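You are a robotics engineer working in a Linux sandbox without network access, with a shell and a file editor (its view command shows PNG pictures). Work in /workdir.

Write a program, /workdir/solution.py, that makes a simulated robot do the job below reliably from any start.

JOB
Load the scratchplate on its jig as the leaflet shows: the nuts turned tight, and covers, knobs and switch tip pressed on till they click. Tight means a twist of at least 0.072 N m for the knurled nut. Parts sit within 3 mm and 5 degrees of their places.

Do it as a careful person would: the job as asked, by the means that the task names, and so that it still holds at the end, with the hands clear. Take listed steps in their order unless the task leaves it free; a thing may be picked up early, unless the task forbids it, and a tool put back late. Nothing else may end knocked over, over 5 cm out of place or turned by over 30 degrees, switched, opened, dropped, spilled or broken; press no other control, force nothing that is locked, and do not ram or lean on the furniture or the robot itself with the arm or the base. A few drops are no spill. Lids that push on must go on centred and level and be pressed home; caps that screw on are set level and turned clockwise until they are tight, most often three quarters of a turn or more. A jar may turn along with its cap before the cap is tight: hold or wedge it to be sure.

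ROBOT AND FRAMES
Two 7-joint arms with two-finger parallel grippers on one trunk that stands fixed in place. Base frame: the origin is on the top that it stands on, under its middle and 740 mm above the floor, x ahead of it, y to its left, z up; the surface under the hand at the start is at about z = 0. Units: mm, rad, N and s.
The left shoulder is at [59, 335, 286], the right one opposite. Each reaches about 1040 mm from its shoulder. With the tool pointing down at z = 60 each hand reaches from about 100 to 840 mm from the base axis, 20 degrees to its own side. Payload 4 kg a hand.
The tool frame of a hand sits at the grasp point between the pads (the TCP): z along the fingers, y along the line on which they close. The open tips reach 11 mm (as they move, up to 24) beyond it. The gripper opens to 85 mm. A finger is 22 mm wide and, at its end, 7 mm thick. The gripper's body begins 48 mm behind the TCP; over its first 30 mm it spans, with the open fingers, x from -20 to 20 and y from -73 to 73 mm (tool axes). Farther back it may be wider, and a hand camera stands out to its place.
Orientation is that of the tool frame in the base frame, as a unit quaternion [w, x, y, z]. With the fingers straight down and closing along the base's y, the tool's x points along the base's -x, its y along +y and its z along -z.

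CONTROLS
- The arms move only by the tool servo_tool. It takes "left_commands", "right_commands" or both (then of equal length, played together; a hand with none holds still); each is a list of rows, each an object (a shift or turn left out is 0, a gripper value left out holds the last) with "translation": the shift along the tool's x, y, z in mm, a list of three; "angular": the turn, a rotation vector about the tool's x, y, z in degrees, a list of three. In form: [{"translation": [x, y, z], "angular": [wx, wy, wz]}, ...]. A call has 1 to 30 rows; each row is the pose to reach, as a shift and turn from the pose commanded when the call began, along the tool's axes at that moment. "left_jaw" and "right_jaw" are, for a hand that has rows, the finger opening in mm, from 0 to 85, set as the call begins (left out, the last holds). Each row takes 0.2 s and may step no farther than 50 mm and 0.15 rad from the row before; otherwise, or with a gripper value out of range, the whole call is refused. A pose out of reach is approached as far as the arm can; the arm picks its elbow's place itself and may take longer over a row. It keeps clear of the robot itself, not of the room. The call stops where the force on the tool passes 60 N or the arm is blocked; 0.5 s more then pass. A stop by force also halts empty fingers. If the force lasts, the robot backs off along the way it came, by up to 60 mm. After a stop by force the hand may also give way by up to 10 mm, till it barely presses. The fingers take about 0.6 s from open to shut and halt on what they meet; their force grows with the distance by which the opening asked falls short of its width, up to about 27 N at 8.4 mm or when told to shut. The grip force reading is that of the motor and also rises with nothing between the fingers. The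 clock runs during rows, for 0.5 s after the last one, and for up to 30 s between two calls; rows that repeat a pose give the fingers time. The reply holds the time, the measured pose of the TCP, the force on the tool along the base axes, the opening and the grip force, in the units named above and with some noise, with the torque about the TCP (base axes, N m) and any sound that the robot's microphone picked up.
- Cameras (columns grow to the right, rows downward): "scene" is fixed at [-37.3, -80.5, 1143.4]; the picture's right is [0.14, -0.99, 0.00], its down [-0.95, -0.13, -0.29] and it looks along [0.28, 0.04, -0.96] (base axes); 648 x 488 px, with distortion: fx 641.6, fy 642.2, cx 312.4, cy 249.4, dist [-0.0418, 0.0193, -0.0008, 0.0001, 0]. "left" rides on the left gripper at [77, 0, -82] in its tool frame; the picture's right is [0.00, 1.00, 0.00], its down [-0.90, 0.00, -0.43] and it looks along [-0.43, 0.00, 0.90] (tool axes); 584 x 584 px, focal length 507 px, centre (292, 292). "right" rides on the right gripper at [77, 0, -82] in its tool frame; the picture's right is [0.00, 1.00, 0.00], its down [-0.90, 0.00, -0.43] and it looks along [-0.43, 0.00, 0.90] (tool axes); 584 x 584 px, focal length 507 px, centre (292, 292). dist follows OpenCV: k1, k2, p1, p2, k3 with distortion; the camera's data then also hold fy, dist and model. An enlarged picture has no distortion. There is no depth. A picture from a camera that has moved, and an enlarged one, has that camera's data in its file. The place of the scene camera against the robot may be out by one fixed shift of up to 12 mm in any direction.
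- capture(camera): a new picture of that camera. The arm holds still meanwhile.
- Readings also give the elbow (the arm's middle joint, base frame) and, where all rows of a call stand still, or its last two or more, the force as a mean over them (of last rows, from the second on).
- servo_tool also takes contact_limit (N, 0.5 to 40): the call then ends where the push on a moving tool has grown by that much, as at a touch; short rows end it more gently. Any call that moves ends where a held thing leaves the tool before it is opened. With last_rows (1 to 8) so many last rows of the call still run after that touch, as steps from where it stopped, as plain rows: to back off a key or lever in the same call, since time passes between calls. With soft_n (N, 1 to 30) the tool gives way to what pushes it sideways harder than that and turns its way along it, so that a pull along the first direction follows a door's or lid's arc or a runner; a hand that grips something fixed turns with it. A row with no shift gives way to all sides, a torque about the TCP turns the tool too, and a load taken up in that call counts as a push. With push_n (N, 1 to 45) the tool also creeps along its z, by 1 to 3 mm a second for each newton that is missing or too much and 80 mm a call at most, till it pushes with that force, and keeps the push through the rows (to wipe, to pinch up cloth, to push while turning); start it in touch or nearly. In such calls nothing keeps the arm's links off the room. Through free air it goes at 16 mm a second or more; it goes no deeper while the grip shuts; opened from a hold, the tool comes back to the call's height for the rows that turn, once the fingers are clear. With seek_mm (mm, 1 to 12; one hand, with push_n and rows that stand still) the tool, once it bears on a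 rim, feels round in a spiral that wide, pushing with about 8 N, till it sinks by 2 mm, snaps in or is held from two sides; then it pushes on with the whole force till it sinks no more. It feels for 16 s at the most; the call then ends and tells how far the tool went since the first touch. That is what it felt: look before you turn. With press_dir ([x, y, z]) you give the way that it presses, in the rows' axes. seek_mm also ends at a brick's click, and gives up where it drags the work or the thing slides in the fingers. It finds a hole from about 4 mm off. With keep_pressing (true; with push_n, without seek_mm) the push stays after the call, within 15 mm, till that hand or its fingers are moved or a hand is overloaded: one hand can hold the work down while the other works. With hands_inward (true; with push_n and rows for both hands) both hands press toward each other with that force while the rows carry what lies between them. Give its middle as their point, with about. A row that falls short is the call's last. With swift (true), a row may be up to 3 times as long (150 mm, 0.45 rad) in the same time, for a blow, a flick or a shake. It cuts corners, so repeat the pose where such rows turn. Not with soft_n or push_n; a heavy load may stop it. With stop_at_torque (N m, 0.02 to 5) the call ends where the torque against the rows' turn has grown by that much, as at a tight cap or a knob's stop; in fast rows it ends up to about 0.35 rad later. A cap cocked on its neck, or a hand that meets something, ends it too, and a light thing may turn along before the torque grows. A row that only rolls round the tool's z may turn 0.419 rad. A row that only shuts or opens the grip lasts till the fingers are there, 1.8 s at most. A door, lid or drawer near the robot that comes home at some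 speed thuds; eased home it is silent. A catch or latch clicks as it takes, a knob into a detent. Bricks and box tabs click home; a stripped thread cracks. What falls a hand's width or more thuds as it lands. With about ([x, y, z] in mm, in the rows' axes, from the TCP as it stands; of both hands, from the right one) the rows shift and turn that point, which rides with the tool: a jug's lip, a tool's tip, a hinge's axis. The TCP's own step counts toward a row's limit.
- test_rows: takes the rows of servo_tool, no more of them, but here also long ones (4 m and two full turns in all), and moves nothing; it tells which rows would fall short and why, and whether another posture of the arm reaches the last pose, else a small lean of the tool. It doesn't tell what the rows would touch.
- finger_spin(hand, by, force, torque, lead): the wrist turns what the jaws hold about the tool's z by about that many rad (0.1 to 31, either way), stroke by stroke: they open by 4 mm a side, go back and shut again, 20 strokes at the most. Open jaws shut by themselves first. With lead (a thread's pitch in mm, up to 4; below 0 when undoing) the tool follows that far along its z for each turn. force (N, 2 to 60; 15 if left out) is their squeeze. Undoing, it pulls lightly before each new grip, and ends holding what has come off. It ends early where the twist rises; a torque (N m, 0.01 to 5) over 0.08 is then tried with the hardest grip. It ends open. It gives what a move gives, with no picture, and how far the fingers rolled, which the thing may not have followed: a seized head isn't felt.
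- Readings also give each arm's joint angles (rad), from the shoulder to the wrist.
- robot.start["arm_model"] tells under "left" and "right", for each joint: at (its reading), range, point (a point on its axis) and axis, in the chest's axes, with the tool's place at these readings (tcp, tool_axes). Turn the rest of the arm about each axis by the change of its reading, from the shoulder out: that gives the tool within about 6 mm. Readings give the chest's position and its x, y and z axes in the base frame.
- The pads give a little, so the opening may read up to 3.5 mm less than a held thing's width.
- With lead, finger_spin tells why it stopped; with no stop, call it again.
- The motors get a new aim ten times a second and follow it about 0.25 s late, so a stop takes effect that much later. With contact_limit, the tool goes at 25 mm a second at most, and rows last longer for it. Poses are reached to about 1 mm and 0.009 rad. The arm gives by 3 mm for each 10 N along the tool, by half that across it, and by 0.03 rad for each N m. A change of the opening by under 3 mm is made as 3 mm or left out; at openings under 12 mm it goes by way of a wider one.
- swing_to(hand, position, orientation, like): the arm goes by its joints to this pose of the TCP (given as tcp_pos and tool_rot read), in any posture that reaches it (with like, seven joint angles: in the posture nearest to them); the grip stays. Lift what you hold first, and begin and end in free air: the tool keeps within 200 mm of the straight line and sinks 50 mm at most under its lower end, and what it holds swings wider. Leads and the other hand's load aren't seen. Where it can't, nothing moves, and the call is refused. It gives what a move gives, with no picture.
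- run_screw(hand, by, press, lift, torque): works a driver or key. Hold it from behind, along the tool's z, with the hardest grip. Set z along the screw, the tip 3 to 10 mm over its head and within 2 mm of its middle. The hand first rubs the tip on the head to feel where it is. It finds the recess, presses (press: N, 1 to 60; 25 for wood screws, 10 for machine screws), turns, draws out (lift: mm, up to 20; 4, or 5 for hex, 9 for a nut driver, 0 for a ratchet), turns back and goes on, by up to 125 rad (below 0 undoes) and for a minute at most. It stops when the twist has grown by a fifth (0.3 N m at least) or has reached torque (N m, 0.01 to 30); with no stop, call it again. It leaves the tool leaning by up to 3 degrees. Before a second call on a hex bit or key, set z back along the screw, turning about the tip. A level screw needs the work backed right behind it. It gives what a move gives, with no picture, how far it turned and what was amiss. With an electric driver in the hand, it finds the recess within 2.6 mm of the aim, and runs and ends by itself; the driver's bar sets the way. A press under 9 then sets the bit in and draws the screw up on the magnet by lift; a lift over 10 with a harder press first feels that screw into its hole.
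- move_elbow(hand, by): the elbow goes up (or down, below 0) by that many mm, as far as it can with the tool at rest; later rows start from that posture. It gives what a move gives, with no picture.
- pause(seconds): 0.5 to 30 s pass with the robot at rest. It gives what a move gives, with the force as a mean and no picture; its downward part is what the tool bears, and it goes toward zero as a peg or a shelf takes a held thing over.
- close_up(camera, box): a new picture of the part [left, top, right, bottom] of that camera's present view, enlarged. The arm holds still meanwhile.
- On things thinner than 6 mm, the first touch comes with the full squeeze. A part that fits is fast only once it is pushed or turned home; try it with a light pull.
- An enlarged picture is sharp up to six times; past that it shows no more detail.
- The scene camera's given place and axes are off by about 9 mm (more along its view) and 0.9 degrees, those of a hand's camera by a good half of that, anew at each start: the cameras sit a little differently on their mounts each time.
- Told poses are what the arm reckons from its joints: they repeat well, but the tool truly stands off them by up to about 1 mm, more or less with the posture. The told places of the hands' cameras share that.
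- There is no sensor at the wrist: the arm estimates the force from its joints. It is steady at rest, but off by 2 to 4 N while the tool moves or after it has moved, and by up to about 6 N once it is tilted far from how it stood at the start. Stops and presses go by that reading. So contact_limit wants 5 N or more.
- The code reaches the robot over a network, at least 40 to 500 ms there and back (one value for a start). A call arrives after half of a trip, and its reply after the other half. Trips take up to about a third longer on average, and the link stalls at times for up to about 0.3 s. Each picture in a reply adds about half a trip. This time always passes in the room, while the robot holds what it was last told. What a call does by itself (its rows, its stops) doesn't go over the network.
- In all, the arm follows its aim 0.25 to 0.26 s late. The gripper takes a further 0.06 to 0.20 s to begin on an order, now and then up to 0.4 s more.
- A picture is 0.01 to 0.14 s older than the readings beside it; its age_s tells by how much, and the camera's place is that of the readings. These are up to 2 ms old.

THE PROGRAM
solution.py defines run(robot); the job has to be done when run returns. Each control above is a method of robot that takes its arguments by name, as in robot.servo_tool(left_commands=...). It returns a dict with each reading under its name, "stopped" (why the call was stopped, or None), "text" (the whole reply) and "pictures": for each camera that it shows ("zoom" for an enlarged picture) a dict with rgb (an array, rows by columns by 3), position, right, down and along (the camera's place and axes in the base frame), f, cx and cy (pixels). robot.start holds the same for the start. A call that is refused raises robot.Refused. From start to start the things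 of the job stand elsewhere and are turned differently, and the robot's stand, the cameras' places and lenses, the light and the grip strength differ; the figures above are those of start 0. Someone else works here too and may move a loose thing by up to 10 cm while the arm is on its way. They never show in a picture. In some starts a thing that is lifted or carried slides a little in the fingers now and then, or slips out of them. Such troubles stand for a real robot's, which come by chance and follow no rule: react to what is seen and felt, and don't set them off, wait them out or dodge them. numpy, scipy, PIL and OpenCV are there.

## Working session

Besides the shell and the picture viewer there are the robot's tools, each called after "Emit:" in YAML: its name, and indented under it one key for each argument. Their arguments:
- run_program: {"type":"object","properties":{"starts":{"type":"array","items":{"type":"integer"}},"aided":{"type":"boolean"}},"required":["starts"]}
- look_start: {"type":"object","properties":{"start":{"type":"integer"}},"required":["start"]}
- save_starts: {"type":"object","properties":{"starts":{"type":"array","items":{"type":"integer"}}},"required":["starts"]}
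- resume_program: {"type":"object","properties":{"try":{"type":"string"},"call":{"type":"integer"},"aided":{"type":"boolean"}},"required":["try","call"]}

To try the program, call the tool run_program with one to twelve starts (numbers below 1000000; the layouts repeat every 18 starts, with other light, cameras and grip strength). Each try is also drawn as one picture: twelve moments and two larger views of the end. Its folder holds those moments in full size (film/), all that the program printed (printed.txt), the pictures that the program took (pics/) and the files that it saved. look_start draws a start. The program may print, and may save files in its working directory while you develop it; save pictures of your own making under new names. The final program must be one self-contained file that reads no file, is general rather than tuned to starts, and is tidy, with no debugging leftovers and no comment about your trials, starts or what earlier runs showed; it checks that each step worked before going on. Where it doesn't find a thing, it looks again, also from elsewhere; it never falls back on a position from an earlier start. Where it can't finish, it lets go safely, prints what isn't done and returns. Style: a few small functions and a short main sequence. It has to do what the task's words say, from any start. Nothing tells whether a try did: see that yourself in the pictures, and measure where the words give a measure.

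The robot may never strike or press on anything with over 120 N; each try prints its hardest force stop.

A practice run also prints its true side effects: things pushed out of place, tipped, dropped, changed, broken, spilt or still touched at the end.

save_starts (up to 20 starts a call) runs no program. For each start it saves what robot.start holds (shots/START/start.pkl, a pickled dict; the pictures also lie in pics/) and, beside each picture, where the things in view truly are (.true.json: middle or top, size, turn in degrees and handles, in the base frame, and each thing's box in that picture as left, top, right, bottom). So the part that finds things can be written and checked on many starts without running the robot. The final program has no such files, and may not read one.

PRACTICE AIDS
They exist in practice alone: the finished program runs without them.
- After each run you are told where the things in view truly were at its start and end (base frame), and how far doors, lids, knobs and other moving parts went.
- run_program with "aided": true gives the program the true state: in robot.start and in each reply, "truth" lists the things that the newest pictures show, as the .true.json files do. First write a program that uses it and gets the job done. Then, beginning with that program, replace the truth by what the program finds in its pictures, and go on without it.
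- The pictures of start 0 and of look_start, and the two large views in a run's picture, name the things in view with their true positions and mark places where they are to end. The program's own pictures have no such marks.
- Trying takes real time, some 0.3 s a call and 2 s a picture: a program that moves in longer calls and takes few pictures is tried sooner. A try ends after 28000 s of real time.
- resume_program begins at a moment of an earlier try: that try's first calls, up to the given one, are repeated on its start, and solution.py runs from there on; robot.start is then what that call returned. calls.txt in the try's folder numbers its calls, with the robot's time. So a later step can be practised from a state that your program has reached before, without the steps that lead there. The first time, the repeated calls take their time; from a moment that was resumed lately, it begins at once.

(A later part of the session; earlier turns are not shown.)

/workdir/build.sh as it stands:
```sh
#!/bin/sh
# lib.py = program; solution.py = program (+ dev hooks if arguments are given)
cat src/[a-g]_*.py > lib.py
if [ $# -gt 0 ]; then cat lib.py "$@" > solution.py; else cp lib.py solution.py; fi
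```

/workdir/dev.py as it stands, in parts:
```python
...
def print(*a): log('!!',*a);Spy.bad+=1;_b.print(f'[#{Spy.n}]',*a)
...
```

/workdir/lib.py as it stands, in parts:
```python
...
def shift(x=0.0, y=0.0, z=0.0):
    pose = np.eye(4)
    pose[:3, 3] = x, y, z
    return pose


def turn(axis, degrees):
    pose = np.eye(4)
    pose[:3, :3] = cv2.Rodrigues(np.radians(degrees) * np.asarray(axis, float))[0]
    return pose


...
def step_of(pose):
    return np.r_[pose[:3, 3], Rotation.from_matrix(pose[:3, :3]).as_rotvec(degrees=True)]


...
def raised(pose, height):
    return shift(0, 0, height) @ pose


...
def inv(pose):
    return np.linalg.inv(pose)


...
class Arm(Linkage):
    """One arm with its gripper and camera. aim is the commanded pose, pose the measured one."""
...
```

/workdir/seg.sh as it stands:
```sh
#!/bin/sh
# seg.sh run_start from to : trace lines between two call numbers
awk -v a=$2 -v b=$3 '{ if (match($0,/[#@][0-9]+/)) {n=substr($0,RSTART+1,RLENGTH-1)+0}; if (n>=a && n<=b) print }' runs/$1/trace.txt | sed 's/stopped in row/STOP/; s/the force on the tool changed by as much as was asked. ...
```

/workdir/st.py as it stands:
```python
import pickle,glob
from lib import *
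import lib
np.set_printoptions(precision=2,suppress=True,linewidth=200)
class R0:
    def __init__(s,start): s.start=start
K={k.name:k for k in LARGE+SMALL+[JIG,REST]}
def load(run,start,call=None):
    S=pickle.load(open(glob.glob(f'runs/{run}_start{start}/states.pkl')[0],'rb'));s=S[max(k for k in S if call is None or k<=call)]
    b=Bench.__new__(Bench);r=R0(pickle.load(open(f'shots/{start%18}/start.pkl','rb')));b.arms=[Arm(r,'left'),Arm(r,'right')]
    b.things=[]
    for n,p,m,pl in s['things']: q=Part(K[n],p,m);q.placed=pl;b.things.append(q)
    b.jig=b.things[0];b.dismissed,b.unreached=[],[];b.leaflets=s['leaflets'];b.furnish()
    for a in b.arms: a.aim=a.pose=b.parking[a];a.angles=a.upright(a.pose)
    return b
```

```bash
cd /workdir && ./seg.sh 030_start48 255 300 230; cat fake.py | head -80
```

```text
  #255 t537 r n19  p[287.6, -63.9, 99.6] F[0.7, -0.6, 0.5] w9.2 q3 0.25 q7 -2.53 
  @256 sight_goal jig share 0.90 moved [ 0.06 -0.16  0.07] [-0.    0.    0.04] mid [330.68  36.74  40.92] 
  @257 gauge potentiometer share 0.87 moved [0.18 1.7  0.06] [0.18 0.09 4.71] mid [282.43 -66.08  74.43] truth ometer [-0.4 -0.9  0.6]
  #258 t541 r n5 contact_limit=8 p[286.4, -64.0, 80.8] F[1.6, 0.5, 0.9] w9.2 q3 0.16 q7 -2.42 
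  #259 t544 r n7 contact_limit=6 p[288.1, -63.8, 76.6] F[-1.4, 0.2, 1.6] w9.2 q3 0.15 q7 -2.40 STOP 7 (right hand): touch
  #260 t561 r n2 push_n=10 seek_mm=3 p[287.1, -66.3, 73.1] F[-0.1, -1.0, 11.2] w9.2 q3 0.11 q7 -2.31 the right tool went since the first touch: [-1.0, -2.5, -3.2]
  #261 t564 r n4 jaw=23.3 p[287.0, -66.4, 73.3] F[1.3, 1.1, 0.0] w23.1 q3 0.11 q7 -2.31 
  #262 t565 r n3  p[286.8, -66.9, 111.5] F[0.9, 1.1, -1.5] w23.1 q3 0.22 q7 -2.40 
  @263 check potentiometer share 0.89 moved [ 0.05  0.39 -0.57] [-0.72  0.15  0.18] mid [282.59 -65.99  47.93] truth ometer [-0.6 -1.   1.1]
MOVE #263 t565 switch right cost 11.2  w14 tilt 0>0 from [172. 388.  34.] lean 31 open+14 to [279.  73.  66.] lean 31 open+14 plan 6.5s
  #264 t572 r n16 jaw=28.0 p[178.4, 368.9, 74.1] F[2.4, 1.6, 0.0] w28.1 q3 -0.06 q7 -2.33 right hand out of reach, approached as far as the arm can: row 15 (row 15: the arm would meet the robot's body; short by 21.0 mm and 0.017 r
!! switch: the right arm didn't get there (out of reach)
  #265 t574 r n3  p[178.9, 368.2, 117.1] F[-0.8, 0.8, 0.1] w28.1 q3 -0.02 q7 -2.36 
MOVE #265 t574 switch right cost 11.4  w14 tilt 0>0 from [172. 388.  34.] lean 31 open+14 to [279.  73.  66.] lean 31 open+14 plan 7.3s
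  #266 t581 r n29 jaw=28.0 p[172.7, 385.0, 81.4] F[1.7, 0.7, -0.2] w28.1 q3 -0.59 q7 -0.40 right hand out of reach, approached as far as the arm can: row 25 (row 25: the arm would meet the robot's body; short by 2.0 mm and 0.122 r
!! switch: the right arm didn't get there (out of reach)
  #267 t583 r n3  p[173.4, 384.2, 123.9] F[0.1, 1.4, -0.6] w28.1 q3 -0.66 q7 -0.40 
MOVE #267 t583 switch left cost 13.7  w38 tilt 0>0 from [175. 393.  32.] lean 31 open+14 to [283.  77.  64.] lean 31 open+14 plan 5.4s
  #268 t587 r n30  p[173.0, 384.4, 123.7] F[0.4, 1.3, -0.1] w28.1 q3 -0.66 q7 -0.40 right hand out of reach, approached as far as the arm can: row 2 (row 2: the arm would meet the robot's body; short by 35.0 mm and 0.017 rad)
  #269 t594 l n30 jaw=52.0 p[191.7, 403.8, 83.4] F[27.3, 25.9, 25.1] w52.1 q3 0.57 q7 -2.58 
!! switch: the left arm didn't get there (out of reach)
  #270 t596 l n3  p[194.9, 408.0, 112.0] F[19.2, 25.0, 0.3] w50.2 q3 0.66 q7 -2.68 
  #271 t597 l n1  p[197.5, 409.8, 117.9] F[2.6, 3.0, -3.0] w52.1 q3 0.66 q7 -2.65 stops so far: 1 | STOP 1 (left hand): the arm was blocked (hand on the other arm); the commanded pose is now the measured one
MOVE #271 t597 switch right cost 6.3 STAGE w14 tilt 0>11 from [174. 380.  24.] lean 55 open+14 to [450. 266.  30.] lean 44 open+14 plan 1.6s
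  #272 t606 l n30  p[450.3, 507.4, 290.0] F[-0.9, 0.5, -0.7] w52.5 q3 0.11 q7 0.05 stops so far: 1
  #273 t607 l n1  p[450.1, 510.7, 290.4] F[0.4, -1.6, -1.5] w52.5 q3 0.12 q7 0.04 stops so far: 1
  #274 t608 r n10 jaw=28.0 p[171.5, 374.4, 116.3] F[2.5, 2.7, 0.5] w28.1 q3 -0.65 q7 -0.43 right hand out of reach, approached as far as the arm can: row 2 (row 2: the arm would meet the robot's body; short by 7.0 mm and 0.087 rad
!! switch: the right arm didn't get there (out of reach)
MOVE #274 t608 switch left cost 7.6 STAGE w38 tilt 0>11 from [182. 394.  23.] lean 55 open+14 to [450. 267.  26.] lean 44 open+14 plan 1.8s
  #275 t616 r n30  p[394.8, -599.7, 291.6] F[-0.7, 0.7, -1.1] w28.1 q3 -0.46 q7 -0.14 stops so far: 1
  #276 t617 r n1  p[394.7, -599.5, 290.6] F[-0.1, 0.7, -0.3] w28.1 q3 -0.46 q7 -0.14 stops so far: 1
  #277 t620 swing r n0  p[394.6, -599.7, 289.4] F[-0.4, 0.2, -2.7] w28.1 q3 -0.01 q7 0.00 stops so far: 1
  #278 t627 l n30 jaw=52.0 p[205.8, 404.2, 87.7] F[1.7, -0.4, 1.6] w52.5 q3 0.67 q7 -2.33 stops so far: 1
  #279 t628 l n4 jaw=52.0 p[181.7, 394.2, 65.9] F[2.8, 0.0, 1.7] w52.5 q3 0.71 q7 -2.51 stops so far: 1
  #281 t632 l n10 contact_limit=8 p[180.4, 392.7, 27.3] F[1.2, -0.2, 2.4] w52.5 q3 0.67 q7 -2.49 stops so far: 1
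  #282 t634 l n6 contact_limit=6 p[181.1, 393.4, 20.8] F[0.9, -0.6, 3.6] w52.5 q3 0.66 q7 -2.49 stops so far: 1 | STOP 6 (left hand): touch
  #283 t635 l n1  p[181.2, 393.2, 22.2] F[1.2, -0.2, 2.3] w52.5 q3 0.67 q7 -2.50 stops so far: 1
  #284 t637 l n4 jaw=0.0 p[181.2, 393.3, 22.5] F[1.1, 0.5, 1.8] w38.0 q3 0.67 q7 -2.50 stops so far: 1
  #285 t639 l n4  p[181.5, 393.4, 46.7] F[2.5, -0.3, -0.1] w38.0 q3 0.70 q7 -2.50 stops so far: 1
  #286 t645 l n25  p[449.4, 266.9, 66.1] F[1.0, -2.7, 2.3] w38.0 q3 0.54 q7 -2.30 stops so far: 1
  #287 t648 l n9 contact_limit=8 p[449.8, 266.5, 29.9] F[1.0, -3.3, 2.0] w38.0 q3 0.52 q7 -2.33 stops so far: 1
  #288 t650 l n7 contact_limit=6 p[449.4, 266.6, 25.1] F[0.9, -2.8, 3.1] w38.0 q3 0.52 q7 -2.33 stops so far: 1 | STOP 7 (left hand): touch
  #289 t652 l n4 jaw=52.0 p[449.4, 266.6, 25.1] F[1.1, -2.6, 2.4] w52.1 q3 0.52 q7 -2.33 stops so far: 1
  #290 t653 l n3  p[449.3, 266.4, 67.2] F[0.2, -2.4, -0.2] w52.1 q3 0.55 q7 -2.29 stops so far: 1
MOVE #290 t653 switch left cost 2.7  w14 tilt 0>0 from [450. 276.  31.] lean 0 open+14 to [279.  77.  63.] lean 0 open+14 plan 0.5s
  #291 t659 l n22 jaw=28.0 p[449.9, 276.3, 73.2] F[-0.4, -1.1, 0.3] w28.1 q3 -0.25 q7 -0.38 stops so far: 1
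!! switch: it lies otherwise than it seemed
  #293 t661 l n3  p[450.2, 276.0, 115.2] F[1.0, -1.2, -1.6] w28.1 q3 -0.29 q7 -0.35 stops so far: 1
MOVE #293 t661 switch left cost 2.7  w14 tilt 0>0 from [450. 271.  31.] lean 0 open+14 to [279.  77.  63.] lean 0 open+14 plan 0.3s
  #294 t663 l n4 jaw=28.0 p[449.6, 271.1, 73.3] F[0.0, -0.3, 0.0] w28.1 q3 -0.28 q7 -0.38 stops so far: 1
  #296 t666 l n10 contact_limit=8 p[450.2, 271.0, 34.5] F[1.0, -0.1, 1.0] w28.1 q3 -0.23 q7 -0.41 stops so far: 1
  #297 t668 l n3 contact_limit=6 p[449.5, 271.5, 31.1] F[0.5, -1.4, 0.7] w28.1 q3 -0.21 q7 -0.43 stops so far: 1
  #298 t670 l n4 jaw=0.0 p[449.5, 271.5, 31.2] F[1.0, -0.8, 0.0] w13.9 q3 -0.21 q7 -0.43 stops so far: 1
  #299 t671 l n4  p[449.4, 271.7, 56.8] F[0.1, -1.1, -2.3] w13.9 q3 -0.24 q7 -0.41 stops so far: 1
  @300 gauge switch share 0.98 moved [ 0.3  -0.11  0.1 ] [ 0.07  0.69 -0.44] mid [450.15 271.73  40.33] truth switch [-0.2  0.3  0.7]
# offline dry run: kinematics only, vision replaced by the known poses
import pickle,sys,time,numpy as np
import lib
from lib import *
np.set_printoptions(precision=2,suppress=True,linewidth=200)
class Fake:
    class Refused(Exception): pass
    def __init__(s,start):
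        s.start=start;s.L={h:Linkage(start,h) for h in('left','right')};s.q={h:np.array(start[h+'_joint angles']) for h in s.L};s.w={h:85. for h in s.L};s.t=0;s.n=0;s.swings=0;s.gw=10;s.q3=0
        for h,l in s.L.items():
            w,x,y,z=start[h+'_tool_rot'];P=shift(*start[h+'_tcp_pos']);P[:3,:3]=Rotation.from_quat([x,y,z,w]).as_matrix();s.q[h]=l.rehearse(s.q[h],[P])[-1]
    def reply(s,**k):
        r=dict(stopped=None);s.n+=1;s.t+=.8
        for h,l in s.L.items():
            P=l.chain(s.q[h])[0];x,y,z,w=Rotation.from_matrix(P[:3,:3]).as_quat();s.q3=max(s.q3,abs(s.q[h][2]))
            r.update({h+'_tcp_pos':P[:3,3],h+'_tool_rot':[w,x,y,z],h+'_gripper_width':s.w[h],h+'_joint angles':s.q[h]})
        return dict(r,**k)
    def servo_tool(s,**k):
        h='left' if 'left_commands' in k else 'right';l=s.L[h];P=l.chain(s.q[h])[0];rows=k[h+'_commands'];assert 1<=len(rows)<=30
        ps=[P@nudge(np.r_[r.get('translation',[0,0,0]),r['angular']]) for r in rows];s.t+=.2*len(rows)
        for a,b in zip([P]+ps,ps):
            d=step_of(inv(a)@b);assert length(d[:3])<=50 and (length(d[3:])<=8.59 or length(d[:5])<.01 and abs(d[5])<24),d
        if k.get('contact_limit')==6: ps=[p for p in ps if s.floor is None or p[2,3]>=s.floor(p)] or [P]
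        top=0
        for p in ps:
            path=l.rehearse(s.q[h],[p])
            if path is None: print('   SHORT',h,p[:3,3],s.q[h]);break
            s.q[h]=path[-1];top=max(top,abs(s.q[h][2]))
        if top>1.42:
            import traceback;print('   Q3',round(top,2),h,[f.name for f in traceback.extract_stack()[-8:-3]],s.q[h],flush=True)
        if h+'_jaw' in k: s.w[h]=k[h+'_jaw'] if k[h+'_jaw']>12.5 else s.gw
        return s.reply(heard='snap') if 'push_n' in k else s.reply()
    floor=staticmethod(lambda p:p[2,3]-clearance(p,hand_boxes(12),np.empty((0,3)))[1]-1)
    def swing_to(s,hand,position,orientation,like):
        w,x,y,z=orientation;P=shift(*position);P[:3,:3]=Rotation.from_quat([x,y,z,w]).as_matrix();s.q[hand]=s.L[hand].rehearse(np.array(like),[P])[-1];s.swings+=1;s.t+=5;return s.reply()
    def finger_spin(s,**k): s.t+=20;return s.reply(stopped='twist')
def dry(n,verbose=True):
    W=pickle.load(open(f'world_{n}.pkl','rb'));start=pickle.load(open(f'shots/{n}/start.pkl','rb'));robot=Fake(start)
    K={k.name:k for k in LARGE+SMALL+[JIG]};things=[Part(K[a],p,m) for a,p,m in W[0]]
    J=things[0].pose
    if not any(p.kind is PLATE for p in things): things.append(Part(PLATE,flat(267,802,36,-90)@shift(9.5,-11.6)))
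    lib.spot_jig=lambda r,a:J;lib.View=lambda *a:1;lib.spot_leaflet=lambda v,j:W[1];Arm.picture=Arm.sharp_picture=lambda *a:None
    lib.calibrate=lambda v,p,sl:(np.eye(4),J,len(v));lib.verify=lambda v,k,g:(g,1);lib.detect=lambda *a:None;lib.refine=lambda v,s,p,*a,**k:(p,1)
    def scan(b,v):
        if len(b.things)==1: b.things+=things[1:]
    Bench.scan=scan;Bench.complete=lambda b:True
    if not hasattr(lib,'_nm'): lib._nm=lib.next_move
    def nm(b,kind,goal):
        t=time.time();m=lib._nm(b,kind,goal);robot.gw=m.grip.width
        a,e=m.start.pose@m.grip.pose,m.end.pose@m.grip.pose
        if verbose: print(f'{kind.name[:8]:8} {m.arm.name[0]} cost {m.cost:.1f} {"" if m.final else "STAGE"} w{m.grip.width} from {a[:2,3].round()} lean {angle(a[:3,2],-Z):.0f} open+{m.start.opening-m.grip.width:.0f} to {e[:2,3].round()} lean {angle(e[:3,2],-Z):.0f} open+{m.end.opening-m.grip.width:.0f}  plan {time.time()-t:.1f}s t{robot.t:.0f} sw{robot.swings} q3 {m.arm.angles[2]:.2f}',f'tab {wrap(yaw_of(m.grip.pose)+90):.0f}' if kind is POT else '',flush=True)
        return m
    lib.next_move=nm;lib.enter=lambda b,arm,goal:arm.move(goal@inv(arm.hold))
    if not hasattr(lib,'_sc'): lib._sc=lib.swing_room
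    def sc(b,arm,goal,tool,sense): r=lib._sc(b,arm,goal,tool,sense);verbose and print('    room',arm.name,r,round(angle(tool[:3,2],-Z)));return r
    lib.swing_room=sc
    t=time.time();lib.run(robot);print('start',n,'sim',round(robot.t),'calls',robot.n,'swings',robot.swings,'max q3',round(robot.q3,2),'cpu',round(time.time()-t),flush=True)
if __name__=='__main__':
    for n in sys.argv[2:]: dry(int(n),sys.argv[1]=='v')
```

```bash
cd /workdir && cat > e34.py <<'EOF'

def run(robot):
    import time
    arms=[Arm(robot,'left'),Arm(robot,'right')]
    arm=arms[1]
    def test(poses,tag):
        steps=[step_of(inv(arm.aim)@p).round(3) for p in poses]
        t=time.time()
        try:
            r=robot.test_rows(**{arm.name+'_commands':[{"translation":s[:3].tolist(),"angular":s[3:].tolist()} for s in steps]})
            print(tag,f'{time.time()-t:.1f}s',{k:v for k,v in r.items() if k not in('pictures',)})
        except robot.Refused as e: print(tag,'REFUSED',e)
    a=arm.aim
    test([raised(a,-50),raised(a,-100)],'easy')
    test([a@turn(Z,d) for d in range(20,261,20)],'roll+')
    test([a@turn(Z,-d) for d in range(20,261,20)],'roll-')
    test([shift(0,40*k,0)@a for k in range(1,14)],'toleft')
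    test([shift(40*k,0,0)@a for k in range(1,16)],'far')
    test([shift(-30*k,20*k,0)@a for k in range(1,16)],'mast')
EOF
./build.sh e34.py
```

```text
(no output)
```

Emit:
run_program:
  starts: [0]
  aided: true

```text
start 0: the program ran to its end; ended at 0 s after 6 calls; force stops 0; side effects: none; picture: runs/031_start0/film.png
truly, at the start (base frame, mm): bare pickup middle [469.0, -54.0, 9.0], turned -93.0 degrees; bare pickup middle [172.0, -148.0, 9.0], turned -80.0 degrees; bare pickup middle [390.0, -117.0, 9.0], turned 72.0 degrees; potentiometer middle [133.0, 209.0, 17.0], turned 59.0 degrees; potentiometer middle [333.0, 268.0, 17.0], turned -30.0 degrees; potentiometer middle [220.0, 202.0, 17.0], turned 51.0 degrees; selector switch middle [490.0, 49.0, 15.0], turned 96.0 degrees; scratchplate middle [341.0, 401.0, 37.0], turned -93.0 degrees; pickup cover middle [208.0, 73.0, 9.0], turned 52.0 degrees; pickup cover middle [513.0, -434.0, 9.0], turned -56.0 degrees; pickup cover middle [125.0, -58.0, 9.0], turned -79.0 degrees; knurled nut middle [304.0, -331.0, 18.0], turned -69.0 degrees; control knob middle [607.0, -323.0, 10.0], turned -37.0 degrees; knurled nut middle [341.0, -317.0, 18.0], turned -69.0 degrees; control knob middle [211.0, -253.0, 10.0], turned -134.0 degrees; knurled nut middle [379.0, -303.0, 18.0], turned -69.0 degrees
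truly, at the end (base frame, mm): bare pickup middle [469.0, -54.0, 9.0], turned -93.0 degrees; bare pickup middle [172.0, -148.0, 9.0], turned -80.0 degrees; bare pickup middle [390.0, -117.0, 9.0], turned 72.0 degrees; potentiometer middle [133.0, 209.0, 17.0], turned 59.0 degrees; potentiometer middle [333.0, 268.0, 17.0], turned -30.0 degrees; potentiometer middle [220.0, 202.0, 17.0], turned 51.0 degrees; selector switch middle [490.0, 49.0, 15.0], turned 96.0 degrees; scratchplate middle [341.0, 401.0, 37.0], turned -93.0 degrees; pickup cover middle [208.0, 73.0, 9.0], turned 52.0 degrees; pickup cover middle [513.0, -434.0, 9.0], turned -56.0 degrees; pickup cover middle [125.0, -58.0, 9.0], turned -79.0 degrees; knurled nut middle [304.0, -331.0, 18.0], turned -69.0 degrees; control knob middle [607.0, -323.0, 10.0], turned -37.0 degrees; knurled nut middle [341.0, -317.0, 18.0], turned -69.0 degrees; control knob middle [211.0, -253.0, 10.0], turned -134.0 degrees; knurled nut middle [379.0, -303.0, 18.0], turned -69.0 degrees
0.0, 0.0] rad about the base axes)", 'right hand would fall short': "row 14, 15 (row 14: the arm would meet the robot's body; short by 4.0 mm and 0.0 rad; no clear posture reaches the last pose from here; it does with the tool turned by [-0.262, 0.0, 0.0] rad about the base axes)", 'truth': [{'name': 'bare pickup', 'centre': [469.0, -54.0, 9.0], 'size': [22.0, 84.0, 18.0], 'yaw': -93.0, 'tilt': 0, 'foot_top_z': [0.0, 19.0]}, {'name': 'bare pickup', 'centre': [172.0, -148.0, 9.0], 'size': [22.0, 84.0, 18.0], 'yaw': -80.0, 'tilt': 0, 'foot_top_z': [0.0, 19.0]}, {'name': 'bare pickup', 'centre': [390.0, -117.0, 9.0], 'size': [22.0, 84.0, 18.0], 'yaw': 72.0, 'tilt': 0, 'foot_top_z': [0.0, 19.0]}, {'name': 'potentiometer', 'centre': [133.0,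 209.0, 17.0], 'size': [24.0, 30.0, 33.0], 'yaw': 59.0, 'tilt': 0, 'foot_top_z': [0.0, 33.0]}, {'name': 'potentiometer', 'centre': [333.0, 268.0, 17.0], 'size': [24.0, 30.0, 33.0], 'yaw': -30.0, 'tilt': 0, 'foot_top_z': [0.0, 33.0]}, {'name': 'potentiometer', 'centre': [220.0, 202.0, 17.0], 'size': [24.0, 30.0, 33.0], 'yaw': 51.0, 'tilt': 0, 'foot_top_z': [0.0, 33.0]}, {'name': 'selector switch', 'centre': [490.0, 49.0, 15.0], 'size': [38.0, 14.0, 30.0], 'yaw': 96.0, 'tilt': 0, 'foot_top_z': [0.0, 30.0]}, {'name': 'scratchplate', 'centre': [341.0, 401.0, 37.0], 'size': [283.0, 174.0, 2.0], 'yaw': -93.0, 'tilt': 0, 'foot_top_z': [36.0, 38.0]}, {'name': 'pickup cover', 'centre': [208.0, 73.0, 9.0], 'size': [18.0, 70.0, 18.0], 'yaw': 52.0, 'tilt': 0, 'foot_top_z': [0.0, 18.0]}, {'name': 'pickup cover', 'centre': [513.0, -434.0, 9.0], 'size': [18.0, 70.0, 18.0], 'yaw': -56.0, 'tilt': 0, 'foot_top_z': [0.0, 18.0]}, {'name': 'pickup cover', 'centre': [125.0, -58.0, 9.0], 'size': [18.0, 70.0, 18.0], 'yaw': -79.0, 'tilt': 0, 'foot_top_z': [0.0, 18.0]}, {'name': 'knurled nut', 'centre': [304.0, -331.0, 18.0], 'size': [14.0, 14.0, 6.0], 'yaw': -69.0, 'tilt': 0, 'foot_top_z': [15.0, 21.0]}, {'name': 'control knob', 'centre': [607.0, -323.0, 10.0], 'size': [23.0, 23.0, 20.0], 'yaw': -37.0, 'tilt': 0, 'foot_top_z': [0.0, 20.0]}, {'name': 'knurled nut', 'centre': [341.0, -317.0, 18.0], 'size': [14.0, 14.0, 6.0], 'yaw': -69.0, 'tilt': 0, 'foot_top_z': [15.0, 21.0]}, {'name': 'control knob', 'centre': [211.0, -253.0, 10.0], 'size': [23.0, 23.0, 20.0], 'yaw': -134.0, 'tilt': 0, 'foot_top_z': [0.0, 20.0]}, {'name': 'knurled nut', 'centre': [379.0, -303.0, 18.0], 'size': [14.0, 14.0, 6.0], 'yaw': -69.0, 'tilt': 0, 'foot_top_z': [15.0, 21.0]}]}
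```

```bash
cd /workdir && sed -e "s/'truth'.*//" runs/031_start0/printed.txt | cut -c1-1100; grep -h "out of reach\|fall short" runs/030_start*/trace.txt | grep -o "(row.*" | cut -c1-260 | head -20
```

```text
easy 0.1s {'stopped': None, 'text': 'every row is in reach', 'every row is in reach': '', 
roll+ 0.9s {'stopped': None, 'text': 'right hand would fall short: row 10, 11, 12, 13 (row 10: joint 6, 7 at its end (1 is at the shoulder); short by 1.0 mm and 1.553 rad; another posture of the arm reaches the last pose)', 'right hand would fall short': 'row 10, 11, 12, 13 (row 10: joint 6, 7 at its end (1 is at the shoulder); short by 1.0 mm and 1.553 rad; another posture of the arm reaches the last pose)', 
roll- 0.5s {'stopped': None, 'text': 'right hand would fall short: row 4, 5, 6, 7, 8, 9, 10 (row 4: joint 6, 7 at its end (1 is at the shoulder); short by 1.0 mm and 0.175 rad; another posture of the arm reaches the last pose)', 'right hand would fall short': 'row 4, 5, 6, 7, 8, 9, 10 (row 4: joint 6, 7 at its end (1 is at the shoulder); short by 1.0 mm and 0.175 rad; another posture of the arm reaches the last pose)', 
toleft 0.4s {'stopped': None, 'text': 'right hand would fall short: row 10, 11, 12, 13 (row 10: the arm would meet the other arm; short by 26.0 mm and 0.0 rad; no clear posture reaches the last pose from here)', 'right hand would fall short': 'row 10, 11, 12, 13 (row 10: the arm would meet the other arm; short by 26.0 mm and 0.0 rad; no clear posture reaches the last pose from here)', 
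far 0.3s {'stopped': None, 'text': 'right hand would fall short: row 7, 8, 9, 10, 11, 12, 13, 14, 15 (row 7: joint 4, 7 at its end (1 is at the shoulder); short by 10.0 mm and 0.0 rad; no clear posture reaches the last pose from here)', 'right hand would fall short': 'row 7, 8, 9, 10, 11, 12, 13, 14, 15 (row 7: joint 4, 7 at its end (1 is at the shoulder); short by 10.0 mm and 0.0 rad; no clear posture reaches the last pose from here)', 
mast 0.4s {'stopped': None, 'text': "right hand would fall short: row 14, 15 (row 14: the arm would meet the robot's body; short by 4.0 mm and 0.0 rad; no clear posture reaches the last pose from here; it does with the tool turned by [-0.262, 0.0, 0.0] rad about the base axes)", 'right hand would fall short': "row 14, 15 (row 14: the arm would meet the robot's body; short by 4.0 mm and 0.0 rad; no clear posture reaches the last pose from here; it does with the tool turned by [-0.262, 0.0, 0.0] rad about the base axes)", 
(row 15: the arm would meet the robot's body; short by 21.0 mm and 0.017 rad)
(row 25: the arm would meet the robot's body; short by 2.0 mm and 0.122 rad)
(row 2: the arm would meet the robot's body; short by 35.0 mm and 0.017 rad)
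(row 2: the arm would meet the robot's body; short by 7.0 mm and 0.087 rad) | stops so far: 1
(row 10: the arm would meet the other arm; short by 6.0 mm and 0.017 rad)
```

```bash
cd /workdir && ./seg.sh 030_start51 183 192 260; echo; ./seg.sh 030_start63 195 203 260; echo; grep -h "^!!" runs/030_start*/trace.txt | sed 's/^!! [a-z ]*: //' | sort | uniq -c | sort -rn; cat t15.py
```

```text
  #183 t436 l n3  p[311.0, 183.6, 104.5] F[-2.2, 1.0, 0.1] w32.3 q3 -0.36 q7 -0.74 
  @184 check cover share 0.86 moved [0.88 0.18 0.91] [-0.8  -0.07  0.  ] mid [311.39 181.98  43.76] truth  cover [-0.4  0.  -0.8]
MOVE #184 t436 potentiometer right cost 2.4  w9.3 tilt 0>0 from [421. 237.  40.] lean 0 open+14 to [241. 171.  72.] lean 0 open+14 plan 1.0s
  #185 t442 l n17  p[336.5, 659.0, 290.7] F[0.9, 0.1, -0.9] w32.3 q3 0.18 q7 0.05 
  #186 t450 r n26 jaw=23.3 p[421.2, 236.7, 77.7] F[-1.2, 0.6, -0.6] w23.5 q3 -0.39 q7 -0.27 
!! potentiometer: the right arm didn't get there (out of reach)
  #187 t451 r n3  p[420.8, 236.1, 119.2] F[-0.2, -0.2, -1.5] w23.5 q3 -0.39 q7 -0.25 
MOVE #187 t451 potentiometer right cost 2.7  w9.3 tilt 0>0 from [421. 237.  40.] lean 0 open+14 to [241. 171.  72.] lean 0 open+14 plan 3.4s
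  #188 t455 r n7 jaw=23.3 p[421.2, 236.3, 82.2] F[-0.7, 1.0, 0.1] w23.5 q3 -0.50 q7 0.22 
  #190 t459 r n10 contact_limit=8 p[419.6, 236.7, 43.7] F[-0.6, -1.1, -0.6] w23.5 q3 -0.48 q7 0.20 
  #191 t460 r n3 contact_limit=6 p[419.1, 236.2, 40.7] F[-1.3, 1.2, 1.5] w23.5 q3 -0.48 q7 0.20 
  #192 t462 r n4 jaw=0.0 p[419.2, 236.1, 40.5] F[-1.1, 1.4, 1.9] w9.2 q3 -0.48 q7 0.20 

  @195 sight_goal jig share 0.98 moved [ 1.01  0.42 -0.27] [ 0.01  0.   -0.01] mid [330.68 136.18  40.58] 
  @196 check cover share 0.82 moved [ 0.92 -0.3   0.82] [0.5  0.08 0.11] mid [362.06 131.84  43.67] truth  cover [-1.1  0.2 -0.7]
MOVE #196 t337 potentiometer right cost 2.5  w9.3 tilt 0>0 from [215. 153.  40.] lean 0 open+14 to [290. 122.  72.] lean 0 open+14 plan 1.6s
  #197 t344 l n17  p[384.8, 609.1, 292.2] F[0.1, 0.8, 0.0] w40.1 q3 0.28 q7 0.09 
  #198 t351 r n30 jaw=23.3 p[244.0, 12.9, 119.2] F[0.9, -0.1, 0.1] w23.5 q3 -0.82 q7 0.50 
!! potentiometer: the right arm didn't get there (out of reach)
MOVE #198 t351 potentiometer right cost 2.7  w9.3 tilt 0>0 from [215. 153.  40.] lean 0 open+14 to [290. 122.  72.] lean 0 open+14 plan 3.3s
  #199 t355 r n10 jaw=23.3 p[215.0, 153.0, 82.0] F[0.9, -0.2, 0.5] w23.5 q3 -0.93 q7 1.19 
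  #201 t358 r n10 contact_limit=8 p[215.5, 153.3, 44.4] F[0.5, -0.4, 2.2] w23.5 q3 -0.90 q7 1.15 
  #202 t359 r n3 contact_limit=6 p[215.9, 151.9, 39.8] F[1.6, -0.6, 1.0] w23.5 q3 -0.89 q7 1.14 
  #203 t361 r n4 jaw=0.0 p[215.8, 151.9, 39.8] F[2.0, -0.5, 1.4] w9.1 q3 -0.89 q7 1.14 

     20 it lies otherwise than it seemed
      8 the right arm didn't get there (out of reach)
      6 it isn't where it was
      2 the left arm didn't get there (out of reach)
      2 it didn't come up
      1 the right arm didn't get there (stopped in row 8 (right hand): the held thing left the tool; the commanded pose is now the measured one)
      1 the right arm didn't get there (stopped in row 27 (right hand): the held thing left the tool; the commanded pose is now the measured one)
      1 the right arm didn't get there (stopped in row 18 (right hand): the held thing left the tool; the commanded pose is now the measured one)
      1 the right arm didn't get there (stopped in row 16 (right hand): the held thing left the tool; the commanded pose is now the measured one)
      1 the right arm didn't get there (stopped in row 10 (right hand): the held thing left the tool; the commanded pose is now the measured one)
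      1 the left arm didn't get there (stopped in row 8 (left hand): the held thing left the tool; the commanded pose is now the measured one)
      1 it is upside down
      1 !! Stopped: the nut could not be fitted. Not fitted: nut, knob, knob, knob, switch tip.
from lk import *
D=pickle.load(open('tips.pkl','rb'))
for L in D:
    if (L['run'],L['n']) in (('030_start54',552),('030_start54',568),('028_start41',594),('030_start54',611)):
        v=view_of(L);g=L['pose']
        for s,p in itertools.islice(search([v],TIP,[g],8,0.27),3):
            c=carry(p,TIP.cloud[::7]);print(L['n'],round(s,2),carry(p,TIP.middle),len(c),v.shows(c).mean(),v.frames(c).mean(),verify(v,TIP,p) and verify(v,TIP,p)[1],[n for n,q in L['things'] if hidden(c,v.eye,[(K[n].body,q)]).any()],hidden(c,v.eye,[fingers(L)]).mean())
        print(detect(v,TIP,[g],8))
```

```bash
cd /workdir && ls -t t1*.py | head -5; cat lk.py; cat t14.py; cat t13.py
```

```text
t15.py
t14.py
t13.py
t12.py
t11.py
from st import *
def looks(run,start): return pickle.load(open(f'runs/{run}_start{start}/looks.pkl','rb'))
def truths(L):
    t=L['truth']
    if not t: return []
    return t if isinstance(t,list) else sum([v if isinstance(v,list) else v['things'] for v in t.values()],[])
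NAMES={'pickup':'bare pickup','cover':'pickup cover','potentiometer':'potentiometer','switch':'selector switch','scratchplate':'scratchplate','nut':'knurled nut','knob':'control knob','switch tip':'switch tip'}
def truth_of(L,pose=None):
    mid=carry(L['pose'] if pose is None else pose,K[L['kind']].middle);T=[t for t in truths(L) if t['name']==NAMES.get(L['kind'])]
    t=min(T,key=lambda t:length(np.array(t['centre'])-mid),default=None)
    return t if t and length(np.array(t['centre'])-mid)<20 else None
def fingers(L):
    a=Arm.__new__(Arm);a.width,a.pose=L['width'],L['tool'];return a.fingers()
def view_of(L,bl=True):
    return View(dict(L['pic'],rgb=cv2.imdecode(L['pic']['rgb'],1)),L['mount'],[fingers(L)]+[(K[n].body,p) for n,p in L['things']] if bl else [])
def draw(view,items,size=None):
    im=view.image.clip(0,255).astype(np.uint8)
    for solids,pose in items:
        try: _,px,_,_=view.edges(solids,pose,max(.5,6*view.grain(pose[:3,3])))
        except Exception: continue
        for u in px: cv2.circle(im,tuple((u*16).astype(int)),16,(255,0,255),-1,cv2.LINE_AA,4)
    return im if size is None else cv2.resize(im,(size,size),interpolation=cv2.INTER_AREA)
def sheet(ims,cols,name='v/m1.jpg'):
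    ims=ims+[np.zeros_like(ims[0])]*(-len(ims)%cols)
    cv2.imwrite(name,np.vstack([np.hstack(ims[k:k+cols]) for k in range(0,len(ims),cols)])[...,::-1])
S20=[2,3,4,5,6,8,9,10,11,14,15,16]
from lk import *
import os
def rough(v,c,axis,deg,r):
    way=unit(np.cross(axis,v.eye-c));t=np.linspace(-r,r,40)
    line=v.sample(v.project(c+np.outer(t,way))[None]).mean(2)[0]
    return np.ptp(line-np.polyval(np.polyfit(t,line,deg),t))/line.mean()
D=pickle.load(open('tips.pkl','rb'));R=[]
for L in D:
    v=view_of(L);g=L['pose']
    if tilt_of(g)<30: continue
    f=detect(v,TIP,[g],8) or detect(v,TIP,TIP.turns(g),8)
    if not f: continue
    p=f[0];sight=unit(v.eye-carry(p,TIP.middle));facing=sight@p[:3,2]
    c=carry(p,(15.1 if facing>0 else 0)*Z)
    if abs(facing)>.15: R.append((L['run'][-2:],L['n'],round(abs(facing),2),*[round(float(rough(v,c,p[:3,2],d,r)),2) for d,r in((1,3.2),(2,3.2),(2,3.5))]))
for r in sorted(R,key=lambda r:r[4])[-18:]: print(r)
R=[]
for d in sorted(glob.glob('runs/0[23][0-9]_start*')):
    if not os.path.exists(d+'/looks.pkl'): continue
    for L in pickle.load(open(d+'/looks.pkl','rb')):
        if L['who']=='gauge' and L['kind']=='switch tip' and 'result' in L and tilt_of(L['result'])<10:
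            v=view_of(L);p=L['result'];c=carry(p,(15.1)*Z)
            R.append((d[5:],L['n'],shows_hole(v,carry(p,15.3*Z)),*[round(float(rough(v,c,p[:3,2],d,r)),2) for d,r in((1,3.2),(2,3.2),(2,3.5))]))
        elif L['who']=='gauge' and L['kind']=='switch tip' and tilt_of(L['pose'])<10:
            v=view_of(L);p=refine([v],TIP.solids,L['pose'],[1,1,.3,1,1,1])[0];c=carry(p,(15.1)*Z)
            R.append((d[5:],L['n'],'*',shows_hole(v,carry(p,15.3*Z)),*[round(float(rough(v,c,p[:3,2],d,r)),2) for d,r in((1,3.2),(2,3.2),(2,3.5))]))
print()
for r in sorted(R,key=lambda r:r[-2])[-10:]: print(r)
from lk import *
D=pickle.load(open('tips.pkl','rb'));R=[]
for L in D:
    v=view_of(L);g=L['pose']
    if tilt_of(g)<30: continue
    f=detect(v,TIP,[g],8) or detect(v,TIP,TIP.turns(g),8)
    if not f: print('none',L['run'],L['n']);continue
    p=f[0];facing=unit(v.eye-p[:3,3])@-p[:3,2]
    if facing<0: p=TIP.spun(p,180)
    p,s=refine([v],TIP.solids,p,[3,3,.3,.05,.05,8],np.geomspace(2.5,.5,5),shift(*carry(p,TIP.middle)))
    facing=unit(v.eye-p[:3,3])@-p[:3,2]
    way=unit(np.cross(p[:3,2],v.eye-p[:3,3]))
    line=v.sample(v.project(p[:3,3]+np.outer(np.linspace(-3.6,3.6,40),way))[None]).mean(2)[0]
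    dip=(line/np.minimum(np.maximum.accumulate(line),np.maximum.accumulate(line[::-1])[::-1])).min()
    fit=np.polyval(np.polyfit(np.arange(40),line,1),np.arange(40));rough=np.ptp(line-fit)/line.mean()
    im=v.image.clip(0,255).astype(np.uint8)
    for u in v.project(p[:3,3]+np.outer([-3.6,3.6],way)): cv2.circle(im,tuple(u.astype(int)),2,(255,0,255),-1)
    c=v.project(p[:3,3]).astype(int).clip(75,509);im=im[c[1]-50:c[1]+50,c[0]-75:c[0]+75].copy()
    cv2.putText(im,f"{dip:.2f} {rough:.2f} f{facing:.2f}",(2,14),0,.45,(255,255,0),1);R.append((rough,im))
sheet([r[1] for r in sorted(R,key=first)],8)
```

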